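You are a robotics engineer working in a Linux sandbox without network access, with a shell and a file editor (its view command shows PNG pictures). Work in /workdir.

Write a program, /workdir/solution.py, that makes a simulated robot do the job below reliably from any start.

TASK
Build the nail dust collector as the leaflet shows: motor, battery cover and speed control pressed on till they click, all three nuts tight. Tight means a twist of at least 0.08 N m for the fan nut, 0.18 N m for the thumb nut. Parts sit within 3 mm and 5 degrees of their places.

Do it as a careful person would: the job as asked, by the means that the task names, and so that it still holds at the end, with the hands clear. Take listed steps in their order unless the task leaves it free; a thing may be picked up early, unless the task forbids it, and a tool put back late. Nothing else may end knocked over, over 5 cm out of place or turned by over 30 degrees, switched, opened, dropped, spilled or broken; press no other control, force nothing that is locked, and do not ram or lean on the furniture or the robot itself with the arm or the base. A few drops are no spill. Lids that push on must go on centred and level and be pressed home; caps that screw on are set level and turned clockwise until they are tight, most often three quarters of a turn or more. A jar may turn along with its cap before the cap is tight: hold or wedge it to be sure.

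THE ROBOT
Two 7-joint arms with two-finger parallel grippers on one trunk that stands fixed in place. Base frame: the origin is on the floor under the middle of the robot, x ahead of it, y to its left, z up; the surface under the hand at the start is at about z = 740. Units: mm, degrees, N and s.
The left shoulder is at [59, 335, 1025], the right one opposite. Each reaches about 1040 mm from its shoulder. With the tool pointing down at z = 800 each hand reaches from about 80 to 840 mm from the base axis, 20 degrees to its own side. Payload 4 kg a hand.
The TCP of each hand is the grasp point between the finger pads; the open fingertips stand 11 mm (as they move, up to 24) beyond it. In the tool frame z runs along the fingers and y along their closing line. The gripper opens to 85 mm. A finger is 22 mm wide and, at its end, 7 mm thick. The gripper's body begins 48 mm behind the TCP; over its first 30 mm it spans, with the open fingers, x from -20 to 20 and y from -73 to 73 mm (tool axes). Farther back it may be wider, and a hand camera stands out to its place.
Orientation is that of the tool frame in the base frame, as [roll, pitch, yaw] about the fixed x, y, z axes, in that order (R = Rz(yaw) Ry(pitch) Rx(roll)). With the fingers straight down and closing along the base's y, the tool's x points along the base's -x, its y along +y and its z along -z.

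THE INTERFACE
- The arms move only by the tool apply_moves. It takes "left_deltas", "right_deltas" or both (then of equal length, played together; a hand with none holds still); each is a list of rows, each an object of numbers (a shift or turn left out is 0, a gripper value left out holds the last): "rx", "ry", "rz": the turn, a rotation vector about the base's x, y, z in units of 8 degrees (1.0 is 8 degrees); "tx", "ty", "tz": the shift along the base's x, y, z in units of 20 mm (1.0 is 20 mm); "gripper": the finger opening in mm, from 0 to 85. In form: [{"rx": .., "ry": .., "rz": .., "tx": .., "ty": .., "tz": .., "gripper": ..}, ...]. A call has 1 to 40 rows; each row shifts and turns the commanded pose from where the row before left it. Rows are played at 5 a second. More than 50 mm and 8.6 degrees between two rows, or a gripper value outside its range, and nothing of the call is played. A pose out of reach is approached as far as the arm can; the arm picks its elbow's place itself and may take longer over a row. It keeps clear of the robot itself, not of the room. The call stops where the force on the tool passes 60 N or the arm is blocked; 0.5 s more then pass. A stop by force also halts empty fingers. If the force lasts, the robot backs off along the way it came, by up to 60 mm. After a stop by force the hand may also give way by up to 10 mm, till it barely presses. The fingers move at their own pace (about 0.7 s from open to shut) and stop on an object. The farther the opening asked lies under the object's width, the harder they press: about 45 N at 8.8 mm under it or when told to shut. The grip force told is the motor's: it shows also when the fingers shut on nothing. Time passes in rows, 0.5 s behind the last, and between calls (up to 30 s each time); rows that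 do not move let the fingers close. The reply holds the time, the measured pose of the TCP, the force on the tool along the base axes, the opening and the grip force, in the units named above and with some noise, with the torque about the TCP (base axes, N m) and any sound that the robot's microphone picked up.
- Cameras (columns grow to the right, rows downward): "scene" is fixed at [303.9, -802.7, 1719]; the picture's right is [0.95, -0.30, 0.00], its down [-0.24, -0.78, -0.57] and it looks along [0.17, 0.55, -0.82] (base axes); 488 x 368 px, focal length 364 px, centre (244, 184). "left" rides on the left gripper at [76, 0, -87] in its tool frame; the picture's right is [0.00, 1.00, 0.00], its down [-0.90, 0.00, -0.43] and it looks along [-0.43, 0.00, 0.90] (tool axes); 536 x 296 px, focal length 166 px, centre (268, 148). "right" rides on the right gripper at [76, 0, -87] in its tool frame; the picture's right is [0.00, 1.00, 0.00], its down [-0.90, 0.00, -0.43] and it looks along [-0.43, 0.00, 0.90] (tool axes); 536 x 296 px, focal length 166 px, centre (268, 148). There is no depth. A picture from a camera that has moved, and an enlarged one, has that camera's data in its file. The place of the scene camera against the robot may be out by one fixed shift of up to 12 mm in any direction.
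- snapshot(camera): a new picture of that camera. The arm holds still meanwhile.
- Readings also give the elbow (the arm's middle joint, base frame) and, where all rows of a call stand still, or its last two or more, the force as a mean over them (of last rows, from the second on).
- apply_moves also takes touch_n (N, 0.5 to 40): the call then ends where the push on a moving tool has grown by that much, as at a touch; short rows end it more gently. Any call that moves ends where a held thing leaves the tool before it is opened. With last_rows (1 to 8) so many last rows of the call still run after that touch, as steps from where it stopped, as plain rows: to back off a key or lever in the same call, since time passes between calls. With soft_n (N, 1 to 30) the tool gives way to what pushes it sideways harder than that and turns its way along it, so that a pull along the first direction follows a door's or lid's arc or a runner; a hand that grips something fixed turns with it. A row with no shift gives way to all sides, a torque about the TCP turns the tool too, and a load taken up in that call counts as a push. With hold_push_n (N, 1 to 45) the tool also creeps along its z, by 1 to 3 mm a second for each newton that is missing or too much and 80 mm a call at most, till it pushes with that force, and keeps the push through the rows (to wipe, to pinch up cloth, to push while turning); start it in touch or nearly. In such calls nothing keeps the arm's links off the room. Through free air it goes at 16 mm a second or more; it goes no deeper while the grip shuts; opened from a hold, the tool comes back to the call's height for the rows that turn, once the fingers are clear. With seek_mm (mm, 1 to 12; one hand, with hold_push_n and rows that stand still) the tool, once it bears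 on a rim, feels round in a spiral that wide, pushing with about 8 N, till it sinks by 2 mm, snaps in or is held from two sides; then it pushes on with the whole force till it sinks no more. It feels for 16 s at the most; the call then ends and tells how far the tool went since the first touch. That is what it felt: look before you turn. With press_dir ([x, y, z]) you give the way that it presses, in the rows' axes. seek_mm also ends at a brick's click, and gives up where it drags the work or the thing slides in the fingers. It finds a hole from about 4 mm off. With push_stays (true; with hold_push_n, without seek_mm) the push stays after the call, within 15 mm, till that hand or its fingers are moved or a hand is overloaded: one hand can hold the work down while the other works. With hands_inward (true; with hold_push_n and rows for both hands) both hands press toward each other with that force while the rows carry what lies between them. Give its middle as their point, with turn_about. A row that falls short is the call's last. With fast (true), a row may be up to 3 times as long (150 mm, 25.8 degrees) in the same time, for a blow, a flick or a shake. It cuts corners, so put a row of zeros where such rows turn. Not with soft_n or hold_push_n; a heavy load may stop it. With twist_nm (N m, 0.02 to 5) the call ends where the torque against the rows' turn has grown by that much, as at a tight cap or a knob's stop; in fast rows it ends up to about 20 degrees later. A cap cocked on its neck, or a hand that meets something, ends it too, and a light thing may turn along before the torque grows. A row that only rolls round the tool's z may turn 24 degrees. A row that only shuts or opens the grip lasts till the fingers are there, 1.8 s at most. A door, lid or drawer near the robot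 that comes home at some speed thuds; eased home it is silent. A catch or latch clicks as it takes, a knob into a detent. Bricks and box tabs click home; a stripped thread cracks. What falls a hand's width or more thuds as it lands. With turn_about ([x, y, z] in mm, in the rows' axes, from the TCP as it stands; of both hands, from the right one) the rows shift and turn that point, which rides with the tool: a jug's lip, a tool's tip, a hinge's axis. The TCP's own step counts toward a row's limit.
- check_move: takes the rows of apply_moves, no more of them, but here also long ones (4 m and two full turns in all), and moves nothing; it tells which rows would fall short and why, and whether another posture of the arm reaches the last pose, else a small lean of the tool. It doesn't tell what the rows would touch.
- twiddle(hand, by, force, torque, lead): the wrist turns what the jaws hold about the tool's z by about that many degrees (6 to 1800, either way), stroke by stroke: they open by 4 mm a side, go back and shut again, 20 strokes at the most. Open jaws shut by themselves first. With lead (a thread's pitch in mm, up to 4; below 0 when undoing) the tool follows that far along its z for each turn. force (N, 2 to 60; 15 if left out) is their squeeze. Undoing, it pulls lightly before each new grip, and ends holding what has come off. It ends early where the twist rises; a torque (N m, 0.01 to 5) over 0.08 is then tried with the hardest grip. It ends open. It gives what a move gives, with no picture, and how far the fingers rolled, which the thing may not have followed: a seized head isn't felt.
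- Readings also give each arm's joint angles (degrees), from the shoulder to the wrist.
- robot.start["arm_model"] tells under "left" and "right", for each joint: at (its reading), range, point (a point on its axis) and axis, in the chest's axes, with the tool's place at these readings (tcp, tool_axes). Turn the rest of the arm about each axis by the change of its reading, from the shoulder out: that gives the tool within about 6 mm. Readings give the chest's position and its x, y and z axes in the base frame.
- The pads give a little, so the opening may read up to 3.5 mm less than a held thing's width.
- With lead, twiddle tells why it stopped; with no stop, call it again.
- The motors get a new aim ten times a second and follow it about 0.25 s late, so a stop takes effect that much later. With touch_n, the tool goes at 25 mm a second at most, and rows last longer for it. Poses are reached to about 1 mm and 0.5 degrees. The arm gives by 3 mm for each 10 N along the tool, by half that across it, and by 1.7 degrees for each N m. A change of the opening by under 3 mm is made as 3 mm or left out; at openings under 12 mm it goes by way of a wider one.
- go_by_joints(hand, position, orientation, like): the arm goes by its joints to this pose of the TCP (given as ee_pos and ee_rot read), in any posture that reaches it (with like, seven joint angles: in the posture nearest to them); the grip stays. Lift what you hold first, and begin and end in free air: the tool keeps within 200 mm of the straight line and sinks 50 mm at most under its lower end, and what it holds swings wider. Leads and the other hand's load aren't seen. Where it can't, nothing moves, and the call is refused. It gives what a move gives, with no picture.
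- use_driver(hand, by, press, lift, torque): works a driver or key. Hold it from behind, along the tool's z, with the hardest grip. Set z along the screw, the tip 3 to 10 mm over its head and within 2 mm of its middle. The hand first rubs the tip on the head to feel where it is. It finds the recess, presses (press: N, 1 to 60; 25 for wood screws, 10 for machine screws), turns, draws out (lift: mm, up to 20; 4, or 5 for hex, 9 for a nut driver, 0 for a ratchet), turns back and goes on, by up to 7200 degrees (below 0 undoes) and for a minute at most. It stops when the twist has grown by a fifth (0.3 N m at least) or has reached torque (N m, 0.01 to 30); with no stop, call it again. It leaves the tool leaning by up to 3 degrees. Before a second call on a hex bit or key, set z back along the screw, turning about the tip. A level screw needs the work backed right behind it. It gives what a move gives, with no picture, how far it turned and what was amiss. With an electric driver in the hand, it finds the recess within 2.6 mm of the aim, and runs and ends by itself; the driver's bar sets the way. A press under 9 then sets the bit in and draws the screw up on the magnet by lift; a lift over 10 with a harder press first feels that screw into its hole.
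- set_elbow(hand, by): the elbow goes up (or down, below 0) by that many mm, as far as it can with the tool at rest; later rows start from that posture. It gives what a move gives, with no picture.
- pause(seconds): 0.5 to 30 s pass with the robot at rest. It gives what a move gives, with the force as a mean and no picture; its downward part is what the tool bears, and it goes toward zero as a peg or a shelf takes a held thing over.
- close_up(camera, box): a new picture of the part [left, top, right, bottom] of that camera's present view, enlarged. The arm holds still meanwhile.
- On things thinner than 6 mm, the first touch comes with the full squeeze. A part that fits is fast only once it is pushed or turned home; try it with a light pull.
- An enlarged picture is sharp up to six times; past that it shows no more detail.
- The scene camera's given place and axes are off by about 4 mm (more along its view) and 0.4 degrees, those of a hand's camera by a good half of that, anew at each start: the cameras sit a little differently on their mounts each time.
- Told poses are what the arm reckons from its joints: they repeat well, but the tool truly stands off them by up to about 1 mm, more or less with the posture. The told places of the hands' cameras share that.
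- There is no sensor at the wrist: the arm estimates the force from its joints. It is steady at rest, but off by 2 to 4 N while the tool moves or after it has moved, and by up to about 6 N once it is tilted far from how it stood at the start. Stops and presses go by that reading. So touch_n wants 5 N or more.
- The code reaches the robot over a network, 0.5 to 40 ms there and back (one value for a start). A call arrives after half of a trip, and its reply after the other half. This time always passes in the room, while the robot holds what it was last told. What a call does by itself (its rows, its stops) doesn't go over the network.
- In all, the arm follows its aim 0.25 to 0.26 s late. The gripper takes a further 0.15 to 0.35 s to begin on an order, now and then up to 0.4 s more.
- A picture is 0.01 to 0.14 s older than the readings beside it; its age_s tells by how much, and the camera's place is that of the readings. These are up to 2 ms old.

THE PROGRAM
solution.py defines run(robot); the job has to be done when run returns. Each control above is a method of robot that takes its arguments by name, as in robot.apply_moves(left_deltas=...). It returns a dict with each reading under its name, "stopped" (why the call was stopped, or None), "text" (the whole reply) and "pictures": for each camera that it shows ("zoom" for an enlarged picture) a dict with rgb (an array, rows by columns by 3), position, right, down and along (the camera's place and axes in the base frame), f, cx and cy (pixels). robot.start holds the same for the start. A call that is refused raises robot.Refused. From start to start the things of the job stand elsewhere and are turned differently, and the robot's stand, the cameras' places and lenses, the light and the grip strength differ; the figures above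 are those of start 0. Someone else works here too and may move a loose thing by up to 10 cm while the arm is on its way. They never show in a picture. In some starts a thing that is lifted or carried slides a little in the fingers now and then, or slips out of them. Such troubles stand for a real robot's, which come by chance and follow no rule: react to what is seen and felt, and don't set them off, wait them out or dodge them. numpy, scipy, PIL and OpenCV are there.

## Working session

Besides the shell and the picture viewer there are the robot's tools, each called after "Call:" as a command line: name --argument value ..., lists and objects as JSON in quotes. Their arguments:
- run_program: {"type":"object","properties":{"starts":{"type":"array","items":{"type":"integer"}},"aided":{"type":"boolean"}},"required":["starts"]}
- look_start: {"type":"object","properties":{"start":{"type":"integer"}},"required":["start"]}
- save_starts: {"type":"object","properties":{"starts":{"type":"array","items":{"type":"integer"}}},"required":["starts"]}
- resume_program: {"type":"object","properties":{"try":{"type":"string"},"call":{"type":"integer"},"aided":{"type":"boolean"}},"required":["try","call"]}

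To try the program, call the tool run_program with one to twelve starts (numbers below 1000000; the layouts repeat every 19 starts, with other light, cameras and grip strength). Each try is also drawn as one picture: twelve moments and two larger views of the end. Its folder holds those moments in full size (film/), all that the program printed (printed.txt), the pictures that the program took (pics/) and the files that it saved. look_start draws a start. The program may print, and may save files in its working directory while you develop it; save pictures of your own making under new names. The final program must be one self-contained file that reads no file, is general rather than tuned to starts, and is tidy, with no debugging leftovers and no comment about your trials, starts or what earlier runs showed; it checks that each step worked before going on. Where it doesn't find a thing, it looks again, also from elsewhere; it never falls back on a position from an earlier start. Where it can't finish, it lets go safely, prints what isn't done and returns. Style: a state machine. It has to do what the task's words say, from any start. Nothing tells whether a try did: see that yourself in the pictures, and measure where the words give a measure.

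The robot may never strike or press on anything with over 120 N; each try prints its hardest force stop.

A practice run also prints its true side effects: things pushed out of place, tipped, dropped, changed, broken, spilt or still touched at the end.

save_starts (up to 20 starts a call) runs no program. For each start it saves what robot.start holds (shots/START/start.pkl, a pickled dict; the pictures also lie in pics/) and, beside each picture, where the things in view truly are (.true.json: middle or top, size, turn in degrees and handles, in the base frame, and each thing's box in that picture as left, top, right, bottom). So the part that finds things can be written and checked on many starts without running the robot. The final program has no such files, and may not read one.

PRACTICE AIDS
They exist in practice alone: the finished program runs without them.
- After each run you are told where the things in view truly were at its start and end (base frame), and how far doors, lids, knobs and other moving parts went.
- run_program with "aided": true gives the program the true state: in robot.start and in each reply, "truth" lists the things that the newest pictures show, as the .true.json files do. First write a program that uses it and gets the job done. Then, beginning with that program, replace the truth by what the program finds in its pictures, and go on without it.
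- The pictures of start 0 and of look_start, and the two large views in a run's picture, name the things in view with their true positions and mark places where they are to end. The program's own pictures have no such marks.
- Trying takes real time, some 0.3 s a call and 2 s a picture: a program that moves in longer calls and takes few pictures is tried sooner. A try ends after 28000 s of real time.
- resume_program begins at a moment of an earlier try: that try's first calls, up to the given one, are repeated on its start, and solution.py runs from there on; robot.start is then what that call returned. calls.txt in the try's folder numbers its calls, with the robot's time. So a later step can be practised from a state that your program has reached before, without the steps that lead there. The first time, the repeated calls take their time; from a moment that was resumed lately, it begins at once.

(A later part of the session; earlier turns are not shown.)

```bash
cd /workdir && cat src/f_job*
```

```text
# ----------------------------------------------------------------------------
# The job
# ----------------------------------------------------------------------------

State = enum.Enum("State", "SURVEY CALIBRATE PLAN EXAMINE SIGHT APPROACH GRASP CARRY SET_DOWN INSERT "
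                           "SCREW RELEASE TAMP RETAKE CHECK RECOVER RESUME FINISH END")

SURVEY_HEIGHT = TABLE + 430
STATIONS = ((420, 250), (730, 200), (730, -400), (420, -400))
MORE_STATIONS = ((600, -620), (330, -80), (760, -100), (600, 420), (840, -420), (300, -600), (840, 200))
MOST_TRIES = 40
SCREW_PUSH = 14


def ring_search():
    """Level offsets to try, from the middle outward."""
    return [np.zeros(3), *level(np.vstack([ring(0.9, 6), ring(1.8, 10)]), 0)]


def nudge(attempt):
    """A small level offset, another one for each attempt."""
    return rot_z(137 * attempt)[:, 0] * 0.5 * bool(attempt)


class Job:
    """The state machine; each state is a method that returns the next state."""

    def __init__(self, robot):
        self.ear = Ear()
        self.arms = [Arm(robot, name, self.ear) for name in HANDS]
        self.world = World()
        self.views = []
        self.move = None
        self.first_seat = None
        self.thread_left = 0.0
        self.came_down_at = 0.0
        self.presses = 0
        self.tries = 0
        self.reason = "too many tries"

    def run(self):
        state = State.SURVEY
        while state is not State.END and self.tries < MOST_TRIES + 12:
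            try:
                state = getattr(self, state.name.lower())()
            except (Trouble, ValueError, cv2.error) as trouble:
                print(f"{state.name.lower()}: {trouble}")
                if isinstance(trouble, Slipped):
                    self.move.part.pose = self.arm.pose @ self.move.grasp.inverse()
                self.tries += 1
                self.reason, state = str(trouble), State.RECOVER
        left = [step.kind.name for step in STEPS[self.world.done:]]
        print(f"Not done: {', '.join(left)} ({self.reason})." if left else "The dust collector is built.")

    # Moving about ------------------------------------------------------------

    def held(self):
        """The part in the hand, brought to its present pose, or None."""
        if not self.arm.held_width:
            return None
        self.move.part.pose = self.arm.pose @ self.move.grasp.inverse()
        return self.move.part

    def goal(self):
        """Where the part of the present move is to go."""
        return self.world.housing.pose @ self.move.goal if self.move.final else self.move.goal

    def safe_height(self, *tools):
        """The height at which the hand, turned like these poses, passes over all things with what it holds."""
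        part, hang = self.held(), 25.0
        for tool in tools if part else ():
            hang = max(hang, tool.p[2] - Body(part.shape, tool @ self.move.grasp.inverse()).bottom)
        return self.world.ceiling(but=part) + hang

    def travel(self, arm, goal):
        """Takes a hand to above the goal: over all things, and round the leaflet."""
        height = self.safe_height(arm.command, goal)
        over = goal.at_height(max(goal.p[2], height))
        leaflet = self.world.first(LEAFLET)
        front = leaflet.pose.p[0] - 10 if leaflet else math.inf

        def in_front(pose):
            beyond = pose.p[0] - front - max(pose.p[2] - height, 0)
            return pose.shifted(vec(-beyond, 0, 0)) if beyond > 5 else pose

        arm.rise(height)
        if in_front(arm.command) is not arm.command:
            arm.glide(in_front(arm.command))
        arm.jump(in_front(over))
        if in_front(over) is not over:
            arm.glide(over)

    def park(self, arm):
        berth = Pose((300, math.copysign(480, arm.kinematics.shoulder[1]), TABLE + 260), tool_down(0))
        if norm(arm.command.p - berth.p) > 20:
            self.travel(arm, berth)

    def employ(self, arm):
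        """Makes way for this arm."""
        for other in self.arms:
            if other is not arm:
                self.park(other)
        self.arm = arm

    def employ_nearest(self, point):
        self.employ(min(self.arms, key=lambda arm: norm((arm.kinematics.shoulder[:2] - point[:2]))))

    def put_back(self):
        """Changes the present move to one that sets the part down on a free spot."""
        move = self.move
        as_held = [(0.0, move.grasp, resting(move.part.kind, move.goal.R))]
        instead = plan_set_down(self.world, self.arm, self.held(), as_held, lambda pose: 0.0)
        if instead is None:
            raise Trouble(f"there was no room to set the {move.part.kind.name} down")
        self.move = instead
        return State.CARRY

    def take_as_flipped(self):
        """Notes that the held part is on its head."""
        move, flip = self.move, self.move.part.kind.flip
        grasp = flip @ move.grasp
        move.grasp = Grasp(grasp.p, grasp.R, move.grasp.width)
        move.goal, self.first_seat, move.part.fallen = move.goal @ flip, self.first_seat @ flip, True

    def press_home(self):
        """Bears down ever harder till the catch takes, and works against the arm's giving way sideways."""
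        arm, shifted = self.arm, np.zeros(3)
        touch = Pose(arm.pose.p, arm.command.R)
        for force in (12, 19, 26, 33, 39, 45, 45):
            if not self.ear.latched:
                shift = (touch.p - arm.pose.p) * vec(1, 1, 0)
                arm.push(force, shift, to_rotvec(touch.R @ arm.pose.R.T))
                shifted += shift
        arm.push(3, -shifted, to_rotvec(touch.R @ arm.command.R.T))
        self.presses = 0 if self.ear.latched else self.presses + 1

    def relatch(self):
        """Lifts the motor by its nut, which sets its catch again, and presses it home."""
        arm = self.arm
        print("the fan motor has come loose")
        arm.line(arm.command.raised(5), step=2)
        arm.line(arm.command.raised(-12), step=2, touch=6)
        self.press_home()

    # Looking -----------------------------------------------------------------

    def view_from(self, spot):
        """Takes a view of the table from high above a spot, by the nearer hand."""
        self.employ_nearest(spot)
        R = tool_down(0, 11)
        self.travel(self.arm, Pose(vec(*spot, SURVEY_HEIGHT) - R @ CAMERA.p, R))
        self.views.append(self.arm.overview())
        if self.world.calibrated:
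            self.world.review(self.views[-1])

    def look_round(self, point):
        """Takes stock of what lies about a point under the hand."""
        view = self.arm.look(level(ring(170, 8, point[:2]), TABLE))
        self.world.review(view, self.held())
        self.world.discover([view], SURE)

    def locate(self, thing, play):
        """Fits a thing that should be under the hand, within that play of its pose."""
        view = self.arm.look(thing.cloud, max(play[:3]) + 4)
        self.held()
        return view, fit([view], thing, self.world.things(but=thing), play)

    def locate_housing(self):
        """Makes sure of the housing's pose from above it, unless too much of it is hidden."""
        housing = self.world.housing
        _, found = self.locate(housing, housing.play(8, 3))
        if found.seen < 0.08:
            return
        if found.support < 0.68:
            housing.pose = self.locate(housing, housing.play(25, 8))[1].pose
            found = max(found, self.locate(housing, housing.play(8, 3))[1], key=lambda other: other.support)
        housing.pose = found.pose
        if found.support < 0.5:
            self.world.lose(housing)
            raise Trouble("the housing was not where it had been")

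    def seat_in_hand(self, searching):
        """The pose in the tool frame at which the held part is seen; far from the expected one if clearly so."""
        self.arm.settle()
        part, tool = self.held(), self.arm.pose
        view = self.arm.look(part.cloud[np.linalg.norm(part.cloud - tool.p, axis=1) < 95], 10)
        if searching:
            part = Thing(part.kind, tool @ self.first_seat)
        found = fit([view], part, [], (1.2, 0.6, 1.2, 0, 2, 0), tool)
        far = fit([view], part, [], (9, 0.6, 9, 0, 16, 0), tool) if searching else found
        return tool.inverse() @ (far if far.support > found.support + 0.1 else found).pose

    def follow_slide(self):
        """Corrects the grasp if the part has slid in the fingers; returns by how much it has turned."""
        seat, grasp = self.seat_in_hand(True), self.move.grasp
        slide = seat @ self.first_seat.inverse()
        turn = norm(to_rotvec(slide.R))
        if turn < 2.5:
            slide = Pose(slide.p * (np.abs(slide.p) > 1.5))
        if norm(slide.p) > 2.3 or turn >= 2.5:
            print(f"the {self.move.part.kind.name} has slid in the fingers")
            corrected = grasp @ slide.inverse()
            grasp.p, grasp.R, self.first_seat = corrected.p, orthonormal(corrected.R), seat
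        return turn

    def axis_of_nut(self, foot):
        """Rolls the open hand back by half a turn and finds the nut from both sides, so that the errors cancel."""
        nut, points = self.move.part, []
        for turn in (0, -180):
            if turn:
                self.arm.roll(turn)
            nut.pose = self.goal().at_height(foot)
            _, found = self.locate(nut, nut.play(2, 0))
            points += [found.pose.p] if found.support > 0.5 else []
        return np.mean(points, 0) if len(points) == 2 else None

    # States ------------------------------------------------------------------

    def survey(self):
        """Looks for what is lacking: where it was last, then all over the table."""
        world, self.views = self.world, []
        needed = (HOUSING, world.step.kind) if world.calibrated else (HOUSING,)
        if world.calibrated and world.lost_at is not None:
            self.view_from(world.lost_at[:2])
            world.discover(self.views, SURE)
            if not world.lacking():
                return State.PLAN
        for spots in [STATIONS] + [[spot] for spot in MORE_STATIONS]:
            for spot in spots:
                self.view_from(spot)
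            world.discover(self.views, SURE)
            world.discover(self.views, LIKELY)
            world.lost_at = None
            if world.calibrated and world.housing:
                world.guess(self.views)
            if all(map(world.first, needed)):
                return State.PLAN if world.calibrated else State.CALIBRATE
        kind = next(kind for kind in needed if not world.first(kind))
        world.known, world.dismissed = [], []
        self.tries += MOST_TRIES // 2
        raise Trouble(f"the {kind.name} was not found")

    def calibrate(self):
        """Each hand looks at the housing from three sides to learn how its camera sits."""
        world, housing = self.world, self.world.housing
        centre = housing.pose(vec(-25, -35, 40))
        for arm in sorted(self.arms, key=lambda arm: arm is not self.arm):
            self.employ(arm)
            views, arm.lens.mount = [], CAMERA
            for turn in (-120, 0, 120):
                R = tool_down(arm.kinematics.azimuth(centre) + turn)
                tool = Pose(centre + UP * 150 - 15 * R[:, 0], R)
                self.travel(arm, arm.kinematics.within_reach(tool, centre) or tool)
                views.append(arm.look(housing.cloud, 16))
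            found = calibrate(views, housing, world.things(but=housing))
            if found.support < 0.55:
                arm.lens.mount = CAMERA
                world.dismiss(housing)
                raise Trouble("the housing looked different from different sides")
            housing.pose = found.pose
        world.calibrated = True
        world.discover(self.views, SURE)
        world.area = ConvexHull(np.vstack([t.cloud[:, :2] for t in world.known if t.kind is not LEAFLET]))
        world.discover(self.views, LIKELY)
        return State.PLAN

    def plan(self):
        """Chooses the next move for the present step."""
        world, self.move = self.world, None
        self.tries += 1
        if world.done == len(STEPS) or self.tries > MOST_TRIES:
            return State.FINISH
        if world.lost_at is not None or not (world.calibrated and world.housing and world.first(world.step.kind)):
            return State.SURVEY
        if any(part.in_doubt for part in world.loose):
            return State.EXAMINE
        self.move = plan_move(world, self.arms, self.arm)
        if self.move is None:
            world.lose(world.first(world.step.kind))
            raise Trouble(f"there was no room to take the {world.step.kind.name}")
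        self.employ(self.move.arm)
        if self.move.final and norm((self.move.part.pose.p - self.goal().p)[:2]) < 3:
            return State.RESUME
        blocks_view = self.move.final and self.move.part.shape.radius > 60
        return State.SIGHT if blocks_view else State.APPROACH

    def examine(self):
        """Looks from three sides at a part that may have fallen, to tell how it lies."""
        world, views = self.world, []
        part = next(part for part in world.loose if part.in_doubt)
        self.employ_nearest(part.middle)
        self.arm.grip(85)
        for tool in vantages(world, self.arm, part):
            self.travel(self.arm, tool)
            views.append(self.arm.look(part.middle + level(ring(part.shape.radius, 8), 0), 30))
        found = make_out(views, part, world.things(but=part)) if views else None
        if found is None:
            world.dismiss(part)
            raise Trouble(f"what seemed to be the {part.kind.name} could not be made out")
        part.in_doubt, part.pose = norm(found.middle - part.middle) > 30, found.pose
        return State.PLAN

    def sight(self):
        """Looks at the place before a part that would hide it is in the hand."""
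        self.travel(self.arm, self.goal() @ self.move.grasp)
        self.locate_housing()
        return State.APPROACH

    def approach(self):
        """Goes over the part and makes sure that it and its neighbours are still there."""
        part, before = self.move.part, set(self.world.known)
        self.travel(self.arm, part.pose @ self.move.grasp)
        self.look_round(part.pose.p)
        return State.GRASP if set(self.world.known) == before else State.PLAN

    def grasp(self):
        """Looks closely at the part and at what stands near the fingers' way, and takes it."""
        world, arm, part, grasp = self.world, self.arm, self.move.part, self.move.grasp
        hand = Body(hand_shape(grasp.opening), part.pose @ grasp)
        closing = hand.pose.R[:, 1]
        away = (UP - closing * closing[2]) / (1 - closing[2] ** 2)
        clear = part.top + 8 - hand.bottom
        arm.lower(hand.pose.shifted(away * (clear + 15)), grasp.opening)
        for thing in [t for t in world.loose if t is not part and hand.gap([t]) < 8] + [part]:
            view, found = self.locate(thing, thing.play(6, 7))
            if found.seen > 0.2 and found.support > 0.35:
                thing.pose = found.pose
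            elif found.seen > 0.2 and thing is part:
                world.lose(part)
                raise Trouble(f"the {part.kind.name} was not where it had been seen")
        if part.kind is BATTERY and part.fallen and shows_minus(view, part):
            part.pose = part.pose @ BATTERY.flip
            return State.PLAN
        tool = part.pose @ grasp
        if room_for(arm, tool, grasp.opening, world.things(but=part)) < 0.5:
            return State.PLAN
        arm.lower(tool.shifted(away * clear))
        arm.lower(tool)
        arm.hold(grasp.width)
        grasp.p = grasp(tool.inverse()(arm.pose.p) * vec(1, 0, 1))
        self.first_seat = self.seat_in_hand(False)
        arm.line(arm.command.raised(clear), step=12)
        return State.CARRY

    def carry(self):
        """Takes the part to above its goal; a nut arrives wound back for its first stroke."""
        world, arm, move = self.world, self.arm, self.move
        wind = STROKE / 2 if move.final and world.step.screws else 0.0
        self.travel(arm, self.goal() @ upright(0, 0, 0, -wind) @ move.grasp)
        if wind:
            arm.roll(-wind)
        if move.final:
            self.locate_housing()
            return State.INSERT
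        self.look_round(move.goal.p)
        hand = Body(hand_shape(move.grasp.opening), move.goal @ move.grasp)
        if min(body.gap(world.things(but=move.part)) for body in (hand, Body(move.part.shape, move.goal))) < 2:
            raise Trouble("the spot on the table was taken")
        return State.SET_DOWN

    def set_down(self):
        """Rests the part on the table by feel and lets go of it.

        Where it bears too high or too low, and did so on the last spot too, it has slid in the fingers.
        """
        world, arm, move = self.world, self.arm, self.move
        world.shunned.append(Thing(move.part.kind, move.goal))
        arm.line((move.goal @ move.grasp).raised(85), step=25)
        touched = arm.line((move.goal @ move.grasp).raised(22), step=5, touch=10)
        if not touched:
            self.follow_slide()
            touched = arm.line((move.goal @ move.grasp).raised(-30), step=2, touch=6)
        before, self.came_down_at = self.came_down_at, arm.pose.p[2] - (move.goal @ move.grasp).p[2]
        slid = abs(self.came_down_at) > 6
        if not touched or slid and abs(self.came_down_at - before) > 5:
            raise Trouble("the part did not come down on the table")
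        arm.let_go(move.grasp.opening)
        world.shunned.pop()
        move.part.fallen |= slid
        move.part.pose, move.part.in_doubt, self.came_down_at = move.goal, move.part.fallen, 0.0
        arm.line(arm.command.raised(70), step=12)
        return State.PLAN

    def insert(self):
        """Lowers the part till it bears; where that is on a rim, it tries again beside."""
        arm, step = self.arm, self.world.step
        arm.lower((self.goal() @ self.move.grasp).raised(step.entry + 16))
        if self.follow_slide() >= 2.5:
            return self.put_back()
        seat = (self.goal() @ self.move.grasp).shifted(nudge(self.presses))
        self.ear.latched &= not step.clicks
        self.thread_left = step.rest
        for offset in ring_search():
            tool = seat.shifted(offset)
            arm.creep(tool.raised(step.entry + 8))
            arm.creep(tool.raised(step.entry + 4))
            if step.sinks:
                arm.line(arm.command.raised(-4), step=2, touch=6)
                return State.RELEASE
            if not arm.line(arm.command.at_height(tool.p[2] + step.rest - 12), step=2.5, touch=7):
                raise Trouble("the part met nothing where it should rest")
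            if step.rest + 3 < arm.pose.p[2] - seat.p[2] < step.entry - 4:
                arm.push(14)
            if step.screws and arm.pose.p[2] - seat.p[2] < step.rest - 3.5:
                self.take_as_flipped()
                raise Trouble(f"the {step.kind.name} found no thread")
            if arm.pose.p[2] - seat.p[2] < step.rest + min(3, (step.entry - step.rest) / 2):
                return State.SCREW if step.screws else State.RELEASE
            arm.line(arm.command.at_height(tool.p[2] + step.entry + 12), step=10)
        if step.kind is FAN_NUT and self.move.part.fallen:
            self.take_as_flipped()
        raise Trouble(f"the {step.kind.name} did not go in")

    def screw(self):
        """Turns the nut stroke by stroke till its twist has stopped the hand three times running."""
        arm, move = self.arm, self.move
        move.placed = True
        start, turns, stops = Pose(arm.pose.p, arm.command.R), 0.0, 0
        shallow = move.grasp.p[2] - move.part.kind.tips - fingertip(move.grasp.width)
        thread = self.thread_left
        for stroke in range(40):
            if stroke and not self.ear.latched and move.part.kind is FAN_NUT:
                self.relatch()
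                went = stops = 0
            else:
                arm.line(arm.command.shifted(arm.bearing * SCREW_PUSH * GIVE))
                went = arm.roll(STROKE, STROKE / 360, *((12, 0.45) if turns < thread - 2.3 else (8, 0.28)))
                stops = 0 if not arm.stopped else stops + 1 if went < 40 else 1
            turns += went / 360
            self.thread_left = max(thread - turns, 0.01)
            arm.let_go(move.grasp.width + 8)
            if stops >= (3 if turns > thread - 1.2 else 5) and (self.ear.latched or move.part.kind is not FAN_NUT):
                return State.RELEASE
            if turns > thread + 3:
                break
            if stroke == 0 and went > 180:
                axis, went = self.axis_of_nut(self.goal().p[2] + self.thread_left), went - 180
                start = start if axis is None else Pose((*axis[:2], start.p[2]), start.R)
            if went:
                arm.roll(-went)
            if shallow > 1.5:
                start, shallow = start.raised(-shallow), 0.0
            arm.trim(start.raised(self.thread_left - thread).shifted(nudge(self.presses)))
            arm.hold(move.grasp.width)
        raise Trouble(f"the {move.part.kind.name} did not get tight")

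    def release(self):
        """Lets go of the part in its place and draws the fingers off it."""
        arm, step, move = self.arm, self.world.step, self.move
        move.placed = True
        if arm.held_width:
            if arm.force > 9:
                arm.push(3)
            arm.let_go(move.grasp.opening - (0 if step.sinks else 6))
        move.part.pose = self.goal()
        arm.line(arm.command.at_height(move.part.top + step.rest + fingertip(0) + 8), step=10)
        return State.TAMP if step.clicks or step.sinks else State.CHECK

    def tamp(self):
        """Presses on the part with the fingertips till it is down and latched."""
        arm, step = self.arm, self.world.step
        opening, height = step.kind.shoulder
        down = self.goal().p[2] + height + fingertip(opening)
        arm.grip(opening)
        if arm.opening > opening + 4:
            arm.line(arm.command.at_height(down - 30), step=2.5, touch=6)
            arm.let_go(self.move.grasp.opening)
            raise Trouble("something had stuck between the fingers")
        arm.line(arm.command.at_height(down - 6), step=2.5, touch=6)
        if step.clicks:
            self.press_home()
        if step.clicks and self.ear.latched or arm.pose.p[2] > down + 2:
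            arm.push(15)
            arm.push(3)
        high = arm.pose.p[2] - down
        arm.line(arm.command.at_height(self.move.part.top + fingertip(0) + 25), step=10)
        arm.grip(60)
        if step.clicks and not self.ear.latched:
            if abs(high) < 3 and self.tries < MOST_TRIES:
                return State.RETAKE
            raise Trouble(f"there was no click under the {step.kind.name}")
        if abs(high) > 3:
            raise Trouble(f"the {step.kind.name} did not go down")
        return State.CHECK

    def retake(self):
        """Lifts a part that went down without a click, to put it in anew."""
        arm, move = self.arm, self.move
        print(f"there was no click under the {move.part.kind.name}")
        self.tries += 1
        arm.grip(move.grasp.opening - 6)
        arm.lower(self.goal() @ move.grasp)
        arm.hold(move.grasp.width)
        self.first_seat = self.seat_in_hand(False)
        if arm.line(arm.command.raised(self.world.step.entry + 20), step=3, touch=6):
            raise Trouble(f"the {move.part.kind.name} was stuck")
        move.placed = False
        return State.INSERT

    def check(self):
        """Looks whether the part sits in its place."""
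        world, part = self.world, self.move.part
        self.arm.rise(self.safe_height())
        self.locate_housing()
        part.pose = self.goal()
        _, found = self.locate(part, part.play(5, 8))
        if found.support < 0.3:
            raise Trouble(f"the {part.kind.name} was not seen in its place")
        print(f"the {part.kind.name} is in")
        world.known.remove(part)
        world.done += 1
        self.tries = self.presses = 0
        return State.PLAN

    def recover(self):
        """Gets the hand clear after a trouble, and puts back what it still holds."""
        arm, move = self.arm, self.move
        if arm.held_width and self.tries > MOST_TRIES + 6:
            arm.line(arm.command.at_height(TABLE), step=5, touch=6)
            arm.let_go(move.grasp.opening)
        low = arm.held_width and arm.pose.p[2] < self.safe_height() - 25
        if arm.held_width and move.placed or low and arm.line(arm.command.raised(45), step=5, touch=10):
            arm.let_go(move.grasp.opening - 6)
        if arm.held_width:
            return self.put_back()
        if move and arm.opening > move.grasp.width - 5:
            arm.grip(max(arm.opening, move.grasp.opening - 6))
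        arm.rise(self.safe_height())
        at_place = move and move.final and self.world.housing and norm((arm.pose.p - self.goal().p)[:2]) < 25
        if at_place and self.tries < MOST_TRIES:
            return State.RESUME
        if move:
            self.world.lose(move.part)
        return State.PLAN

    def resume(self):
        """Looks whether the part has stayed at its place, and takes up its fastening again."""
        arm, step, move = self.arm, self.world.step, self.move
        arm.grip(move.grasp.opening)
        self.travel(arm, self.goal() @ upright(0, 0, 0, -STROKE / 2 * step.screws) @ move.grasp)
        if step.screws:
            arm.roll(-STROKE / 2)
        self.locate_housing()
        move.part.pose = self.goal().raised(step.rest / 2)
        _, found = self.locate(move.part, (0.3, 0.3, step.rest / 2 + 1, 0, 0, step.kind.turn / 2 * step.kind.round))
        if found.support < 0.5 or norm((found.pose.p - self.goal().p)[:2]) > 2.5:
            self.world.lose(move.part)
            return State.PLAN
        self.thread_left = float(np.clip(found.pose.p[2] - self.goal().p[2], 0.01, step.rest))
        self.ear.latched &= move.placed or not step.clicks
        move.part.pose, move.placed = self.goal(), True
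        if not step.screws:
            arm.lower((self.goal() @ move.grasp).at_height(move.part.top + step.rest + fingertip(0) + 8))
            return State.TAMP
        arm.lower((self.goal() @ move.grasp).raised(self.thread_left))
        arm.hold(move.grasp.width)
        return State.SCREW

    def finish(self):
        for arm in self.arms:
            self.park(arm)
        return State.END


def run(robot):
    Job(robot).run()
```

```bash
cd /workdir && cat src/d_arm.py && cat src/e_plan.py
```

```text
# ----------------------------------------------------------------------------
# One arm
# ----------------------------------------------------------------------------

class Trouble(Exception):
    """Something did not go as planned; the step has to be taken up anew."""


class Slipped(Trouble):
    """The part has left the fingers."""


class Refusal(Trouble):
    """The robot would not play a move."""


class FellShort(Trouble):
    """The arm could not follow a move to its end."""


STILL = {"tx": 0.0}
GIVE = 0.5  # how far the hand gives way for each newton that it bears


def as_row(shift, turn):
    return dict(zip(("tx", "ty", "tz", "rx", "ry", "rz"), map(float, [*(shift / 20), *(turn / 8)])))


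class Ear:
    """Follows by their sounds whether the catches hold."""

    def __init__(self):
        self.latched = True

    def listen(self, text):
        for row in text.splitlines():
            for word in row.replace(",", " ").split() if row.startswith("heard:") else ():
                self.latched = {"snap": True, "pop": False}.get(word, self.latched)


class Arm:
    """Moves one arm and keeps its readings and its commanded pose."""

    def __init__(self, robot, name, ear):
        self.robot, self.name, self.ear = robot, name, ear
        self.kinematics = Kinematics(robot.start, name)
        self.lens = Lens()
        self.held_width = None
        self.settled = True
        self.sag = 0.0  # how far the free hand hangs below its commanded pose
        self._read(robot.start)
        self.command = self.pose

    def _read(self, reply):
        def reading(key):
            return reply[f"{self.name}_{key}"]
        self.pose = Pose(reading("ee_pos"), Rotation.from_euler("xyz", reading("ee_rot"), True).as_matrix())
        self.joints = vec(*reading("joint angles"))
        self.force = float(reading("ft_force")[2])
        self.opening = float(reading("width"))
        self.stopped = str(reply.get("stopped") or "")
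        self.text = reply["text"]
        self.ear.listen(self.text)

    def _call(self, control, goal, **arguments):
        try:
            self._read(control(**arguments))
        except self.robot.Refused as refusal:
            raise Refusal(f"a move was refused: {refusal}") from refusal
        self.settled = False
        fell_short = "out of reach" in self.text
        self.command = self.pose if self.stopped or fell_short else goal
        if self.held_width and ("left the tool" in self.stopped or self.opening < self.held_width - 3):
            self.held_width = None
            raise Slipped("the part slipped out of the fingers")
        if "limit" in self.stopped or "blocked" in self.stopped:
            raise Trouble("the hand ran into something")
        if fell_short and norm(self.pose.p - goal.p) > 3:
            raise FellShort("a pose was out of reach")

    def _play(self, rows, goal, **options):
        self._call(self.robot.apply_moves, goal, **{f"{self.name}_deltas": rows}, **options)

    def line(self, goal, step=35.0, opening=None, touch=None):
        """A straight move of `step` mm a row; True if it ended at a touch."""
        start = self.command
        shift, turn = goal.p - start.p, to_rotvec(goal.R @ start.R.T)
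        count = int(np.clip(math.ceil(max(norm(shift) / step, norm(turn) / 6)), 1, 40))
        row = as_row(shift / count, turn / count)
        if opening is not None:
            row["gripper"] = float(opening)
        self._play([row] * count, goal, **({"touch_n": touch} if touch else {}))
        if "on the row's line" in self.text:
            part = float((self.pose.p - start.p) @ shift / max(shift @ shift, 1e-9))
            self.command = Pose(start.p + shift * part, from_rotvec(turn * part) @ start.R)
        return bool(self.stopped)

    def lower(self, goal, opening=None):
        """Goes down gently to a pose on the way to which nothing should be met."""
        if self.line(goal, step=5, opening=opening, touch=10):
            raise Trouble("the hand met something on its way down")

    def creep(self, goal):
        """A short way down that also takes out half of what the hand stands off its commanded pose."""
        self.sag = self.command.p[2] - self.pose.p[2]
        self.lower(goal.shifted((self.command.p - self.pose.p) * vec(0.5, 0.5, 0)))

    def trim(self, goal):
        """Brings the free hand, which is near the goal, nearer to it by what is measured."""
        self.settle()
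        self.sag = self.command.p[2] - self.pose.p[2]
        self.line(Pose(self.command.p + (goal.p - self.pose.p) * vec(0.6, 0.6, 1), goal.R))

    def jump(self, goal):
        """Goes through free air to the goal, leaning if it has to: by the joints, or else straight."""
        goal = self.kinematics.within_reach(goal)
        if goal is None:
            raise Trouble("a pose was out of reach")
        for posture in self.kinematics.nearest(goal, self.joints):
            *between, last = self.kinematics.path(self.joints, posture)
            with contextlib.suppress(Refusal):
                for tool, q in [(self.kinematics.tool(q), q) for q in between] + [(goal, last)]:
                    angles = Rotation.from_matrix(tool.R).as_euler("xyz", True)
                    self._call(self.robot.go_by_joints, tool, hand=self.name, position=tool.p.tolist(),
                               orientation=angles.tolist(), like=q.tolist())
                return
        self.line(goal, step=25)

    def glide(self, goal):
        """Goes straight through free air to the goal, leaning if it has to; at a joint's end, by the joints."""
        try:
            self.line(self.kinematics.within_reach(goal) or goal, step=25)
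        except FellShort:
            self.jump(goal.raised(50))

    def rise(self, height):
        """Goes straight up to at least that height."""
        if self.command.p[2] < height - 2:
            self.glide(self.command.at_height(height))

    def grip(self, opening):
        self.held_width = None
        self._play([{"gripper": float(np.clip(opening, 0, 85))}, STILL], self.command)

    def hold(self, width):
        """Shuts the fingers firmly on a thing of that width."""
        self.sag = self.command.p[2] - self.pose.p[2]
        self.grip(width - 10)
        if not max(width - 4.5, 2.5) < self.opening < width + 2.5:
            raise Trouble("the fingers did not close on the part")
        self.held_width = self.opening

    def let_go(self, opening):
        """Takes the load off the hand where it stands and opens the fingers."""
        self.held_width = None
        load = self.pose.p[2] + self.sag - self.command.p[2]
        self.line(self.command.shifted(-self.bearing * max(load, 0.0)))
        self.grip(opening)

    @property
    def bearing(self):
        """The way to drive the hand for a straight push; the arm gives outward under its load."""
        return -UP - 0.33 * rot_z(self.kinematics.azimuth(self.pose.p))[:, 0]

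    def push(self, force, shift=np.zeros(3), turn=np.zeros(3)):
        """Bears straight down with that force for a while, and meanwhile makes a small shift and turn."""
        goal = Pose(self.command.p + shift, from_rotvec(turn) @ self.command.R)
        self._play([as_row(shift / 4, turn / 4)] * 4 + [STILL] * 3, goal,
                   hold_push_n=force, press_dir=unit(self.bearing).tolist())
        depth = self.command.p[2] - self.pose.p[2] + GIVE * max(self.force, 0.0)
        self.command = self.command.shifted(self.bearing * depth)

    def roll(self, degrees, sink=0.0, step=24.0, twist=None):
        """Turns clockwise while sinking by that much; returns how far it turned."""
        start, count = self.command, math.ceil(abs(degrees) / step)
        row = as_row(-UP * sink / count, -UP * degrees / count)
        goal = Pose(start.p - UP * sink, rot_z(-degrees) @ start.R)
        self._play([row] * count, goal, **({"twist_nm": twist} if twist else {}))
        if not self.stopped:
            return degrees
        return degrees / 2 + wrap(start.yaw - self.pose.yaw - degrees / 2)

    def settle(self):
        """Lets the arm come to rest."""
        if not self.settled:
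            self._play([STILL] * 3, self.command)
            self.settled = True

    def picture(self, box):
        self.settle()
        reply = self.robot.close_up(camera=self.name, box=[float(v) for v in box])
        self.ear.listen(reply["text"])
        return reply["pictures"]["zoom"]

    def look(self, points, margin=6.0):
        """An enlarged view of these points and that much around them."""
        self.settle()
        local = (self.pose @ CAMERA).inverse()(points)
        depth = np.maximum(local[:, 2:], 20.0)
        pixels = np.clip(CAMERA_SIZE / 2 + CAMERA_F * local[:, :2] / depth, 0, CAMERA_SIZE)
        low, high = pixels.min(0), pixels.max(0)
        share = ((high - low + 2 * margin * CAMERA_F / np.median(depth)) / CAMERA_SIZE).max()
        half = CAMERA_SIZE * np.clip(share, 1 / 6, 1) / 2
        middle = np.clip((low + high) / 2, half, CAMERA_SIZE - half)
        picture = self.picture([*(middle - half), *(middle + half)])
        return View(picture, self.lens, self.pose.p, self.opening)

    def overview(self):
        """A sharp view of all that lies beyond the fingers, put together from four."""
        tiles = [[self.picture([x, y, x + 180, y + 99]) for x in (88, 268)] for y in (0, 99)]
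        whole = dict(tiles[0][0], rgb=np.vstack([np.hstack([t["rgb"] for t in row]) for row in tiles]))
        return View(whole, self.lens, self.pose.p, self.opening)


# ----------------------------------------------------------------------------
# What is where, and how to move it
# ----------------------------------------------------------------------------

class World:
    """What is known of the things on the table, and how many steps are done."""

    def __init__(self):
        self.known = []
        self.missed = []  # things that were not where they had been
        self.dismissed = []  # seeming things that a close look did not bear out
        self.shunned = []  # spots where a part could not be set down
        self.lost_at = None
        self.done = 0
        self.calibrated = False
        self.area = None

    @property
    def step(self):
        return STEPS[self.done]

    @property
    def housing(self):
        return self.first(HOUSING)

    @property
    def loose(self):
        return [thing for thing in self.known if thing.kind.width]

    def first(self, kind):
        return next((thing for thing in self.known if thing.kind is kind), None)

    def things(self, but=None):
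        """All that is known, with the parts that are built in."""
        steps = STEPS[:self.done] if self.housing else ()
        built = [Thing(step.kind, self.housing.pose @ step.place) for step in steps]
        return [thing for thing in self.known + built if thing is not but]

    def ceiling(self, but=None):
        """A height above all things but the leaflet."""
        tops = [thing.top + 20 for thing in self.loose if thing is not but]
        return float(np.clip(max(tops, default=0), TABLE + 132, TABLE + 175))

    def lacking(self):
        """The kinds of the things that ought to be on the table and are not known, the largest first."""
        parts = [RACK] + [step.kind for step in STEPS[self.done:]] if self.calibrated else []
        wanted = [HOUSING, LEAFLET] + sorted(parts, key=lambda kind: -kind.shape.radius)
        for thing in self.known:
            wanted.remove(thing.kind)
        return wanted

    def add(self, thing):
        """Notes a thing that was found; a part of a kind that has been missed may have fallen."""
        if thing:
            thing.fallen = thing.in_doubt = any(other.kind is thing.kind for other in self.missed)
            self.known.append(thing)

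    def lose(self, thing):
        """Notes that a thing is not where it was thought to be."""
        if thing in self.known:
            self.known.remove(thing)
            self.missed.append(thing)
            self.lost_at = thing.pose.p

    def dismiss(self, thing):
        self.lose(thing)
        self.dismissed.append(thing)

    def review(self, view, held=None):
        """Follows up the known things in a new view."""
        for thing in list(self.known):
            now = thing if thing is held else follow(view, thing, self.things(but=thing))
            if now is not thing:
                self.lose(thing)
                self.add(now)

    def discover(self, views, least_support):
        """Looks in these views for what is lacking; where a thing was dismissed, only a sure match counts."""
        for kind in self.lacking():
            dismissed = [thing for thing in self.dismissed if thing.kind is kind and least_support < SURE]
            found = detect(views, kind, self.things() + dismissed, least_support)
            self.add(found and found.thing)
        if not self.lacking():
            self.lost_at = None

    def guess(self, views):
        """Takes a patch of colour for the present step's part, if none is known."""
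        kind = self.step.kind
        thing = None if self.first(kind) else suspect(views, kind, self.things() + self.dismissed, self.area)
        if thing:
            thing.fallen = thing.in_doubt = True
            self.known.append(thing)

    def free_spots(self, part):
        """Points amid the things' first places, with the room that there is about them but for the part."""
        low, high = self.area.min_bound, self.area.max_bound
        spots = vec(*itertools.product(np.arange(low[0], high[0], 25), np.arange(low[1], high[1], 25)))
        spots = spots[outside(self.area, spots) < -25]
        taken = self.things(but=part) + self.shunned + [t for t in self.missed if t.kind in self.lacking()]
        room = np.linalg.norm(spots[:, None] - np.vstack([t.cloud[:, :2] for t in taken]), axis=2).min(1)
        inside = [t.shape.distance(t.pose.inverse()(level(spots, TABLE + 1))) < 0 for t in taken]
        room[np.any(inside, 0)] = 0
        return spots, room


class Grasp(Pose):
    """The tool's pose in a part's frame, and the width that the fingers close on."""

    def __init__(self, p, R, width):
        super().__init__(p, R)
        self.width, self.opening = width, round(width + 12)


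@dataclass(eq=False)
class Move:
    """One arm takes a part to a goal.

    The goal of a final move is in the housing's frame; any other sets the part
    down where it can be taken better or is out of the way.
    """
    arm: Arm
    part: Thing
    grasp: Grasp
    goal: Pose
    final: bool
    score: float
    placed: bool = False


STROKE = 288.0
LEANS = (0, 8, -8, 16, -16, 24, -24, 30, -30, 36, -36, 42, -42, 48, 54, 60, 65)
# Where a part may be on the finger pads: so far aside of their middle and so far up from their tips.
ON_PAD = vec(*sorted(itertools.product(np.arange(-7.5, 8, 0.5), [0], np.arange(3.5, 9.5, 0.5)),
                     key=lambda spot: 0.1 * abs(spot[0]) - min(spot[2], 11 - abs(spot[0])) - 0.05 * spot[2]))


def over_table(tool, opening):
    """How far the hand could sink before it came too near the table."""
    cloud = hand_shape(round(opening)).cloud
    return np.min(tool(cloud)[:, 2] - np.where(cloud[:, 2] < -40, 10.0, 1.3)) - TABLE


def room_for(arm, tool, opening, things):
    """The gap that the hand has at this pose; under zero if it cannot be there."""
    if not arm.kinematics.reaches(tool) or over_table(tool, opening) < 0:
        return -math.inf
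    return Body(hand_shape(opening), tool).gap(things, 14.0)


def in_sight(tool, part, things):
    """Whether the hand's camera sees the part's middle from this pose."""
    point, eye = part.middle[None], tool(CAMERA.p)
    return not any(thing.could_hide(point, eye) and thing.hides(point, eye, 3.0)[0] for thing in things)


def ease(arm, tool):
    """A preference for an elbow that is not folded up and a wrist that is not wound round."""
    q = next(arm.kinematics.postures(tool))
    return -max(q[3] - 115, 0) / 4 - abs(q[4]) / 60 - abs(q[6]) / 100


def vantages(world, arm, part):
    """Three poses of the open hand, far apart, from which its camera sees the part: aslant, or else from above."""
    things, centre = world.things(but=part), part.middle
    for offset in (60, -30):
        tools = []
        for turn in range(-120, 121, 20):
            R = tool_down(arm.kinematics.azimuth(centre) + turn)
            tool = Pose(centre + offset * R[:, 0], R).at_height(world.ceiling() + 25)
            tool = arm.kinematics.within_reach(tool, centre)
            if tool and room_for(arm, tool, 85, things) > 10 and in_sight(tool, part, things):
                tools.append(tool)
        if len(tools) > 4:
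            return [tools[0], tools[len(tools) // 2], tools[-1]]
    return []


def plan_final(world, arm, part):
    """The best move that takes an upright part straight to its place, or None."""
    if part.pose.tilt > 1:
        return None
    step, kind = world.step, part.kind
    things = world.things(but=part)

    def rated(tool, opening, least):
        room = room_for(arm, tool, opening, things)
        return room + ease(arm, tool) if room >= least else -math.inf

    def taking(grasp):
        tool = part.pose @ grasp
        return rated(tool, grasp.opening, 2.0) + 6 * in_sight(tool.raised(35), part, things)

    grasps = [Grasp(UP * (kind.tips + fingertip(kind.width)), tool_down(spin), kind.width) for spin in kind.spins]
    grasp, place = max(grasps, key=taking), world.housing.pose @ step.place
    spins = kind.spins
    if step.screws:
        spins = [arm.kinematics.azimuth(place.p) + STROKE / 2 - (place @ grasp).yaw]
    put, spin = max((rated(place @ upright(0, 0, step.rest, spin) @ grasp, grasp.opening - 6, 0.0), spin)
                    for spin in spins)
    score = taking(grasp) + put / 4
    return Move(arm, part, grasp, step.place @ upright(0, 0, 0, spin), True, score) if score > -math.inf else None


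def ways_to_hold(part, moves_left):
    """The holds and leans with which the part can be laid that many moves from standing, the easiest first.

    Each comes as its drawback, the width, the point between the fingers and
    the tool's axes in the part's frame, and the attitude that the part gets.
    The pad does not stand on its end: held at the top, it is left leaning toward its base.
    """
    kind, up, ways = part.kind, part.pose.R[2], []
    spins = np.arange(0, 180, 15) if kind.round and abs(up[2]) > 0.9 else vec(0, 180)
    for rank, (width, axes, point) in enumerate(kind.holds):
        for spin, quarter in itertools.product(spins + heading(up) * kind.round, range(4)):
            hold = upright(0, 0, 0, spin) @ Pose(point, axes)
            slant, turned = abs(up @ hold.R[:, 1]), rot_y(90 * quarter) @ hold.R.T
            if slant > 0.6 or kind.moves_to_stand(turned) != moves_left:
                continue
            if kind is PAD and abs(turned[2, 0]) > 0.7:
                if turned[2] @ hold.p < 40:
                    continue
                turned = turned @ rot_y(22 * np.sign(turned[2, 0]))
            attitude = resting(kind, turned)
            for side, lean in itertools.product((0, 180), LEANS):
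                R = turned.T @ tool_down(side, lean)
                steepest = max(180 - Pose(R=part.pose.R @ R).tilt, abs(lean))
                if steepest < 66:
                    ways.append((steepest / 8 + 10 * slant + 3 * rank, width, hold.p, R, attitude))
    return sorted(ways, key=lambda way: way[0])


def possible_grasps(arm, part, things, moves_left):
    """Those of these ways for which the hand has room, as score, grasp and attitude, the best first."""
    found, alone = [], [Body(part.shape, Pose())]
    for drawback, width, point, R, attitude in ways_to_hold(part, moves_left):
        at_tips, spots = Pose(point - R[:, 2] * fingertip(width), R), ON_PAD
        for tool in (part.pose @ at_tips, attitude @ at_tips):
            spots = spots[over_table(tool, width) + spots @ tool.R[2] > 0]
        while len(spots):
            grasp = Grasp(at_tips(spots[0]), R, width)
            tool = part.pose @ grasp
            room = room_for(arm, tool, grasp.opening, things)
            if room >= 2.0 and Body(hand_shape(grasp.opening), grasp).gap(alone) > 1.5:
                sight = in_sight(tool.raised(35), part, things)
                found.append((room + ease(arm, tool) + 4 * sight + spots[0, 2] / 3 - drawback, grasp, attitude))
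                break
            spots = spots[np.linalg.norm(spots - spots[0], axis=1) > 3.5] if room > -6 else []
        if len(found) == 30:
            break
    return sorted(found, key=lambda option: -option[0])


def plan_set_down(world, arm, part, grasps, onward):
    """The best move that rests the part on a free spot with one of these grasps, or None.

    `onward` rates what can be done with it from there, or gives None.
    """
    if not grasps:
        return None
    things, place = world.things(but=part), (world.housing or part).pose.p
    spots, rooms = world.free_spots(part)
    rooms -= np.linalg.norm(grasps[0][2](part.shape.cloud)[:, :2], axis=1).max()
    merit = np.minimum(rooms, 70) - 0.05 * (np.linalg.norm(spots - part.pose.p[:2], axis=1)
                                            + np.linalg.norm(spots - place[:2], axis=1))
    moves, tried = [], []
    for index in np.argsort(-merit):
        if rooms[index] < 5 or any(norm(spots[index] - spot) < 40 for spot in tried):
            continue
        tried.append(spots[index])
        options = []
        for (score, grasp, attitude), yaw in itertools.product(grasps[:5], range(0, 360, 30)):
            goal = upright(*spots[index], 0, yaw) @ attitude
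            room = room_for(arm, goal @ grasp, grasp.opening, things)
            if room >= 6.0 and arm.kinematics.reaches((goal @ grasp).raised(70)):
                options.append(Move(arm, part, grasp, goal, False, score + room + ease(arm, goal @ grasp)))
        best = max(options, key=lambda move: move.score, default=None)
        prospect = onward(best.goal) if best and Body(part.shape, best.goal).gap(things) > 4 else None
        if prospect is not None:
            best.score += prospect + merit[index] / 10
            moves.append(best)
        if len(moves) == 3:
            break
    return max(moves, key=lambda move: move.score, default=None)


def plan_righting(world, arms, moves_left, arm, part):
    """Lays the part that many moves from standing, on a spot from where it can go on."""
    things, start = world.things(but=part), part.pose

    def onward(pose):
        part.pose = pose
        if moves_left:
            scores = [way[0] for other in arms for way in possible_grasps(other, part, things, moves_left - 1)]
        else:
            scores = [move.score for other in arms if (move := plan_final(world, other, part))]
        part.pose = start
        return max(scores, default=None)

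    if moves_left > part.kind.moves_to_stand(start.R):
        return None
    return plan_set_down(world, arm, part, possible_grasps(arm, part, things, moves_left), onward)


def plan_clearing(world, arms, arm, part):
    """Takes a neighbour that is in the way of the part to a free spot."""
    def onward(pose):
        return 0.0 if norm(pose.p - part.pose.p) > 170 else None

    def grasps_as_it_lies(by, thing, things):
        return possible_grasps(by, thing, things, thing.kind.moves_to_stand(thing.pose.R))

    def free_without(other):
        rest = [thing for thing in world.things(but=part) if thing is not other]
        return any(grasps_as_it_lies(any_arm, part, rest) for any_arm in arms)

    if free_without(None):
        return None
    for other in sorted(world.loose, key=lambda thing: norm(thing.pose.p - part.pose.p))[1:4]:
        if free_without(other):
            move = plan_set_down(world, arm, other, grasps_as_it_lies(arm, other, world.things(but=other)), onward)
            if move:
                return move
    return None


def plan_move(world, arms, last_arm):
    """The next move for the present step, or None."""
    pairs = [(arm, part) for part in world.loose if part.kind is world.step.kind for arm in arms]
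    for plan in (functools.partial(plan_final, world),
                 *(functools.partial(plan_righting, world, arms, moves_left) for moves_left in range(3)),
                 functools.partial(plan_clearing, world, arms)):
        moves = [move for move in itertools.starmap(plan, pairs) if move]
        if moves:
            return max(moves, key=lambda move: move.score + 2 * (move.arm is last_arm))
    return None
```

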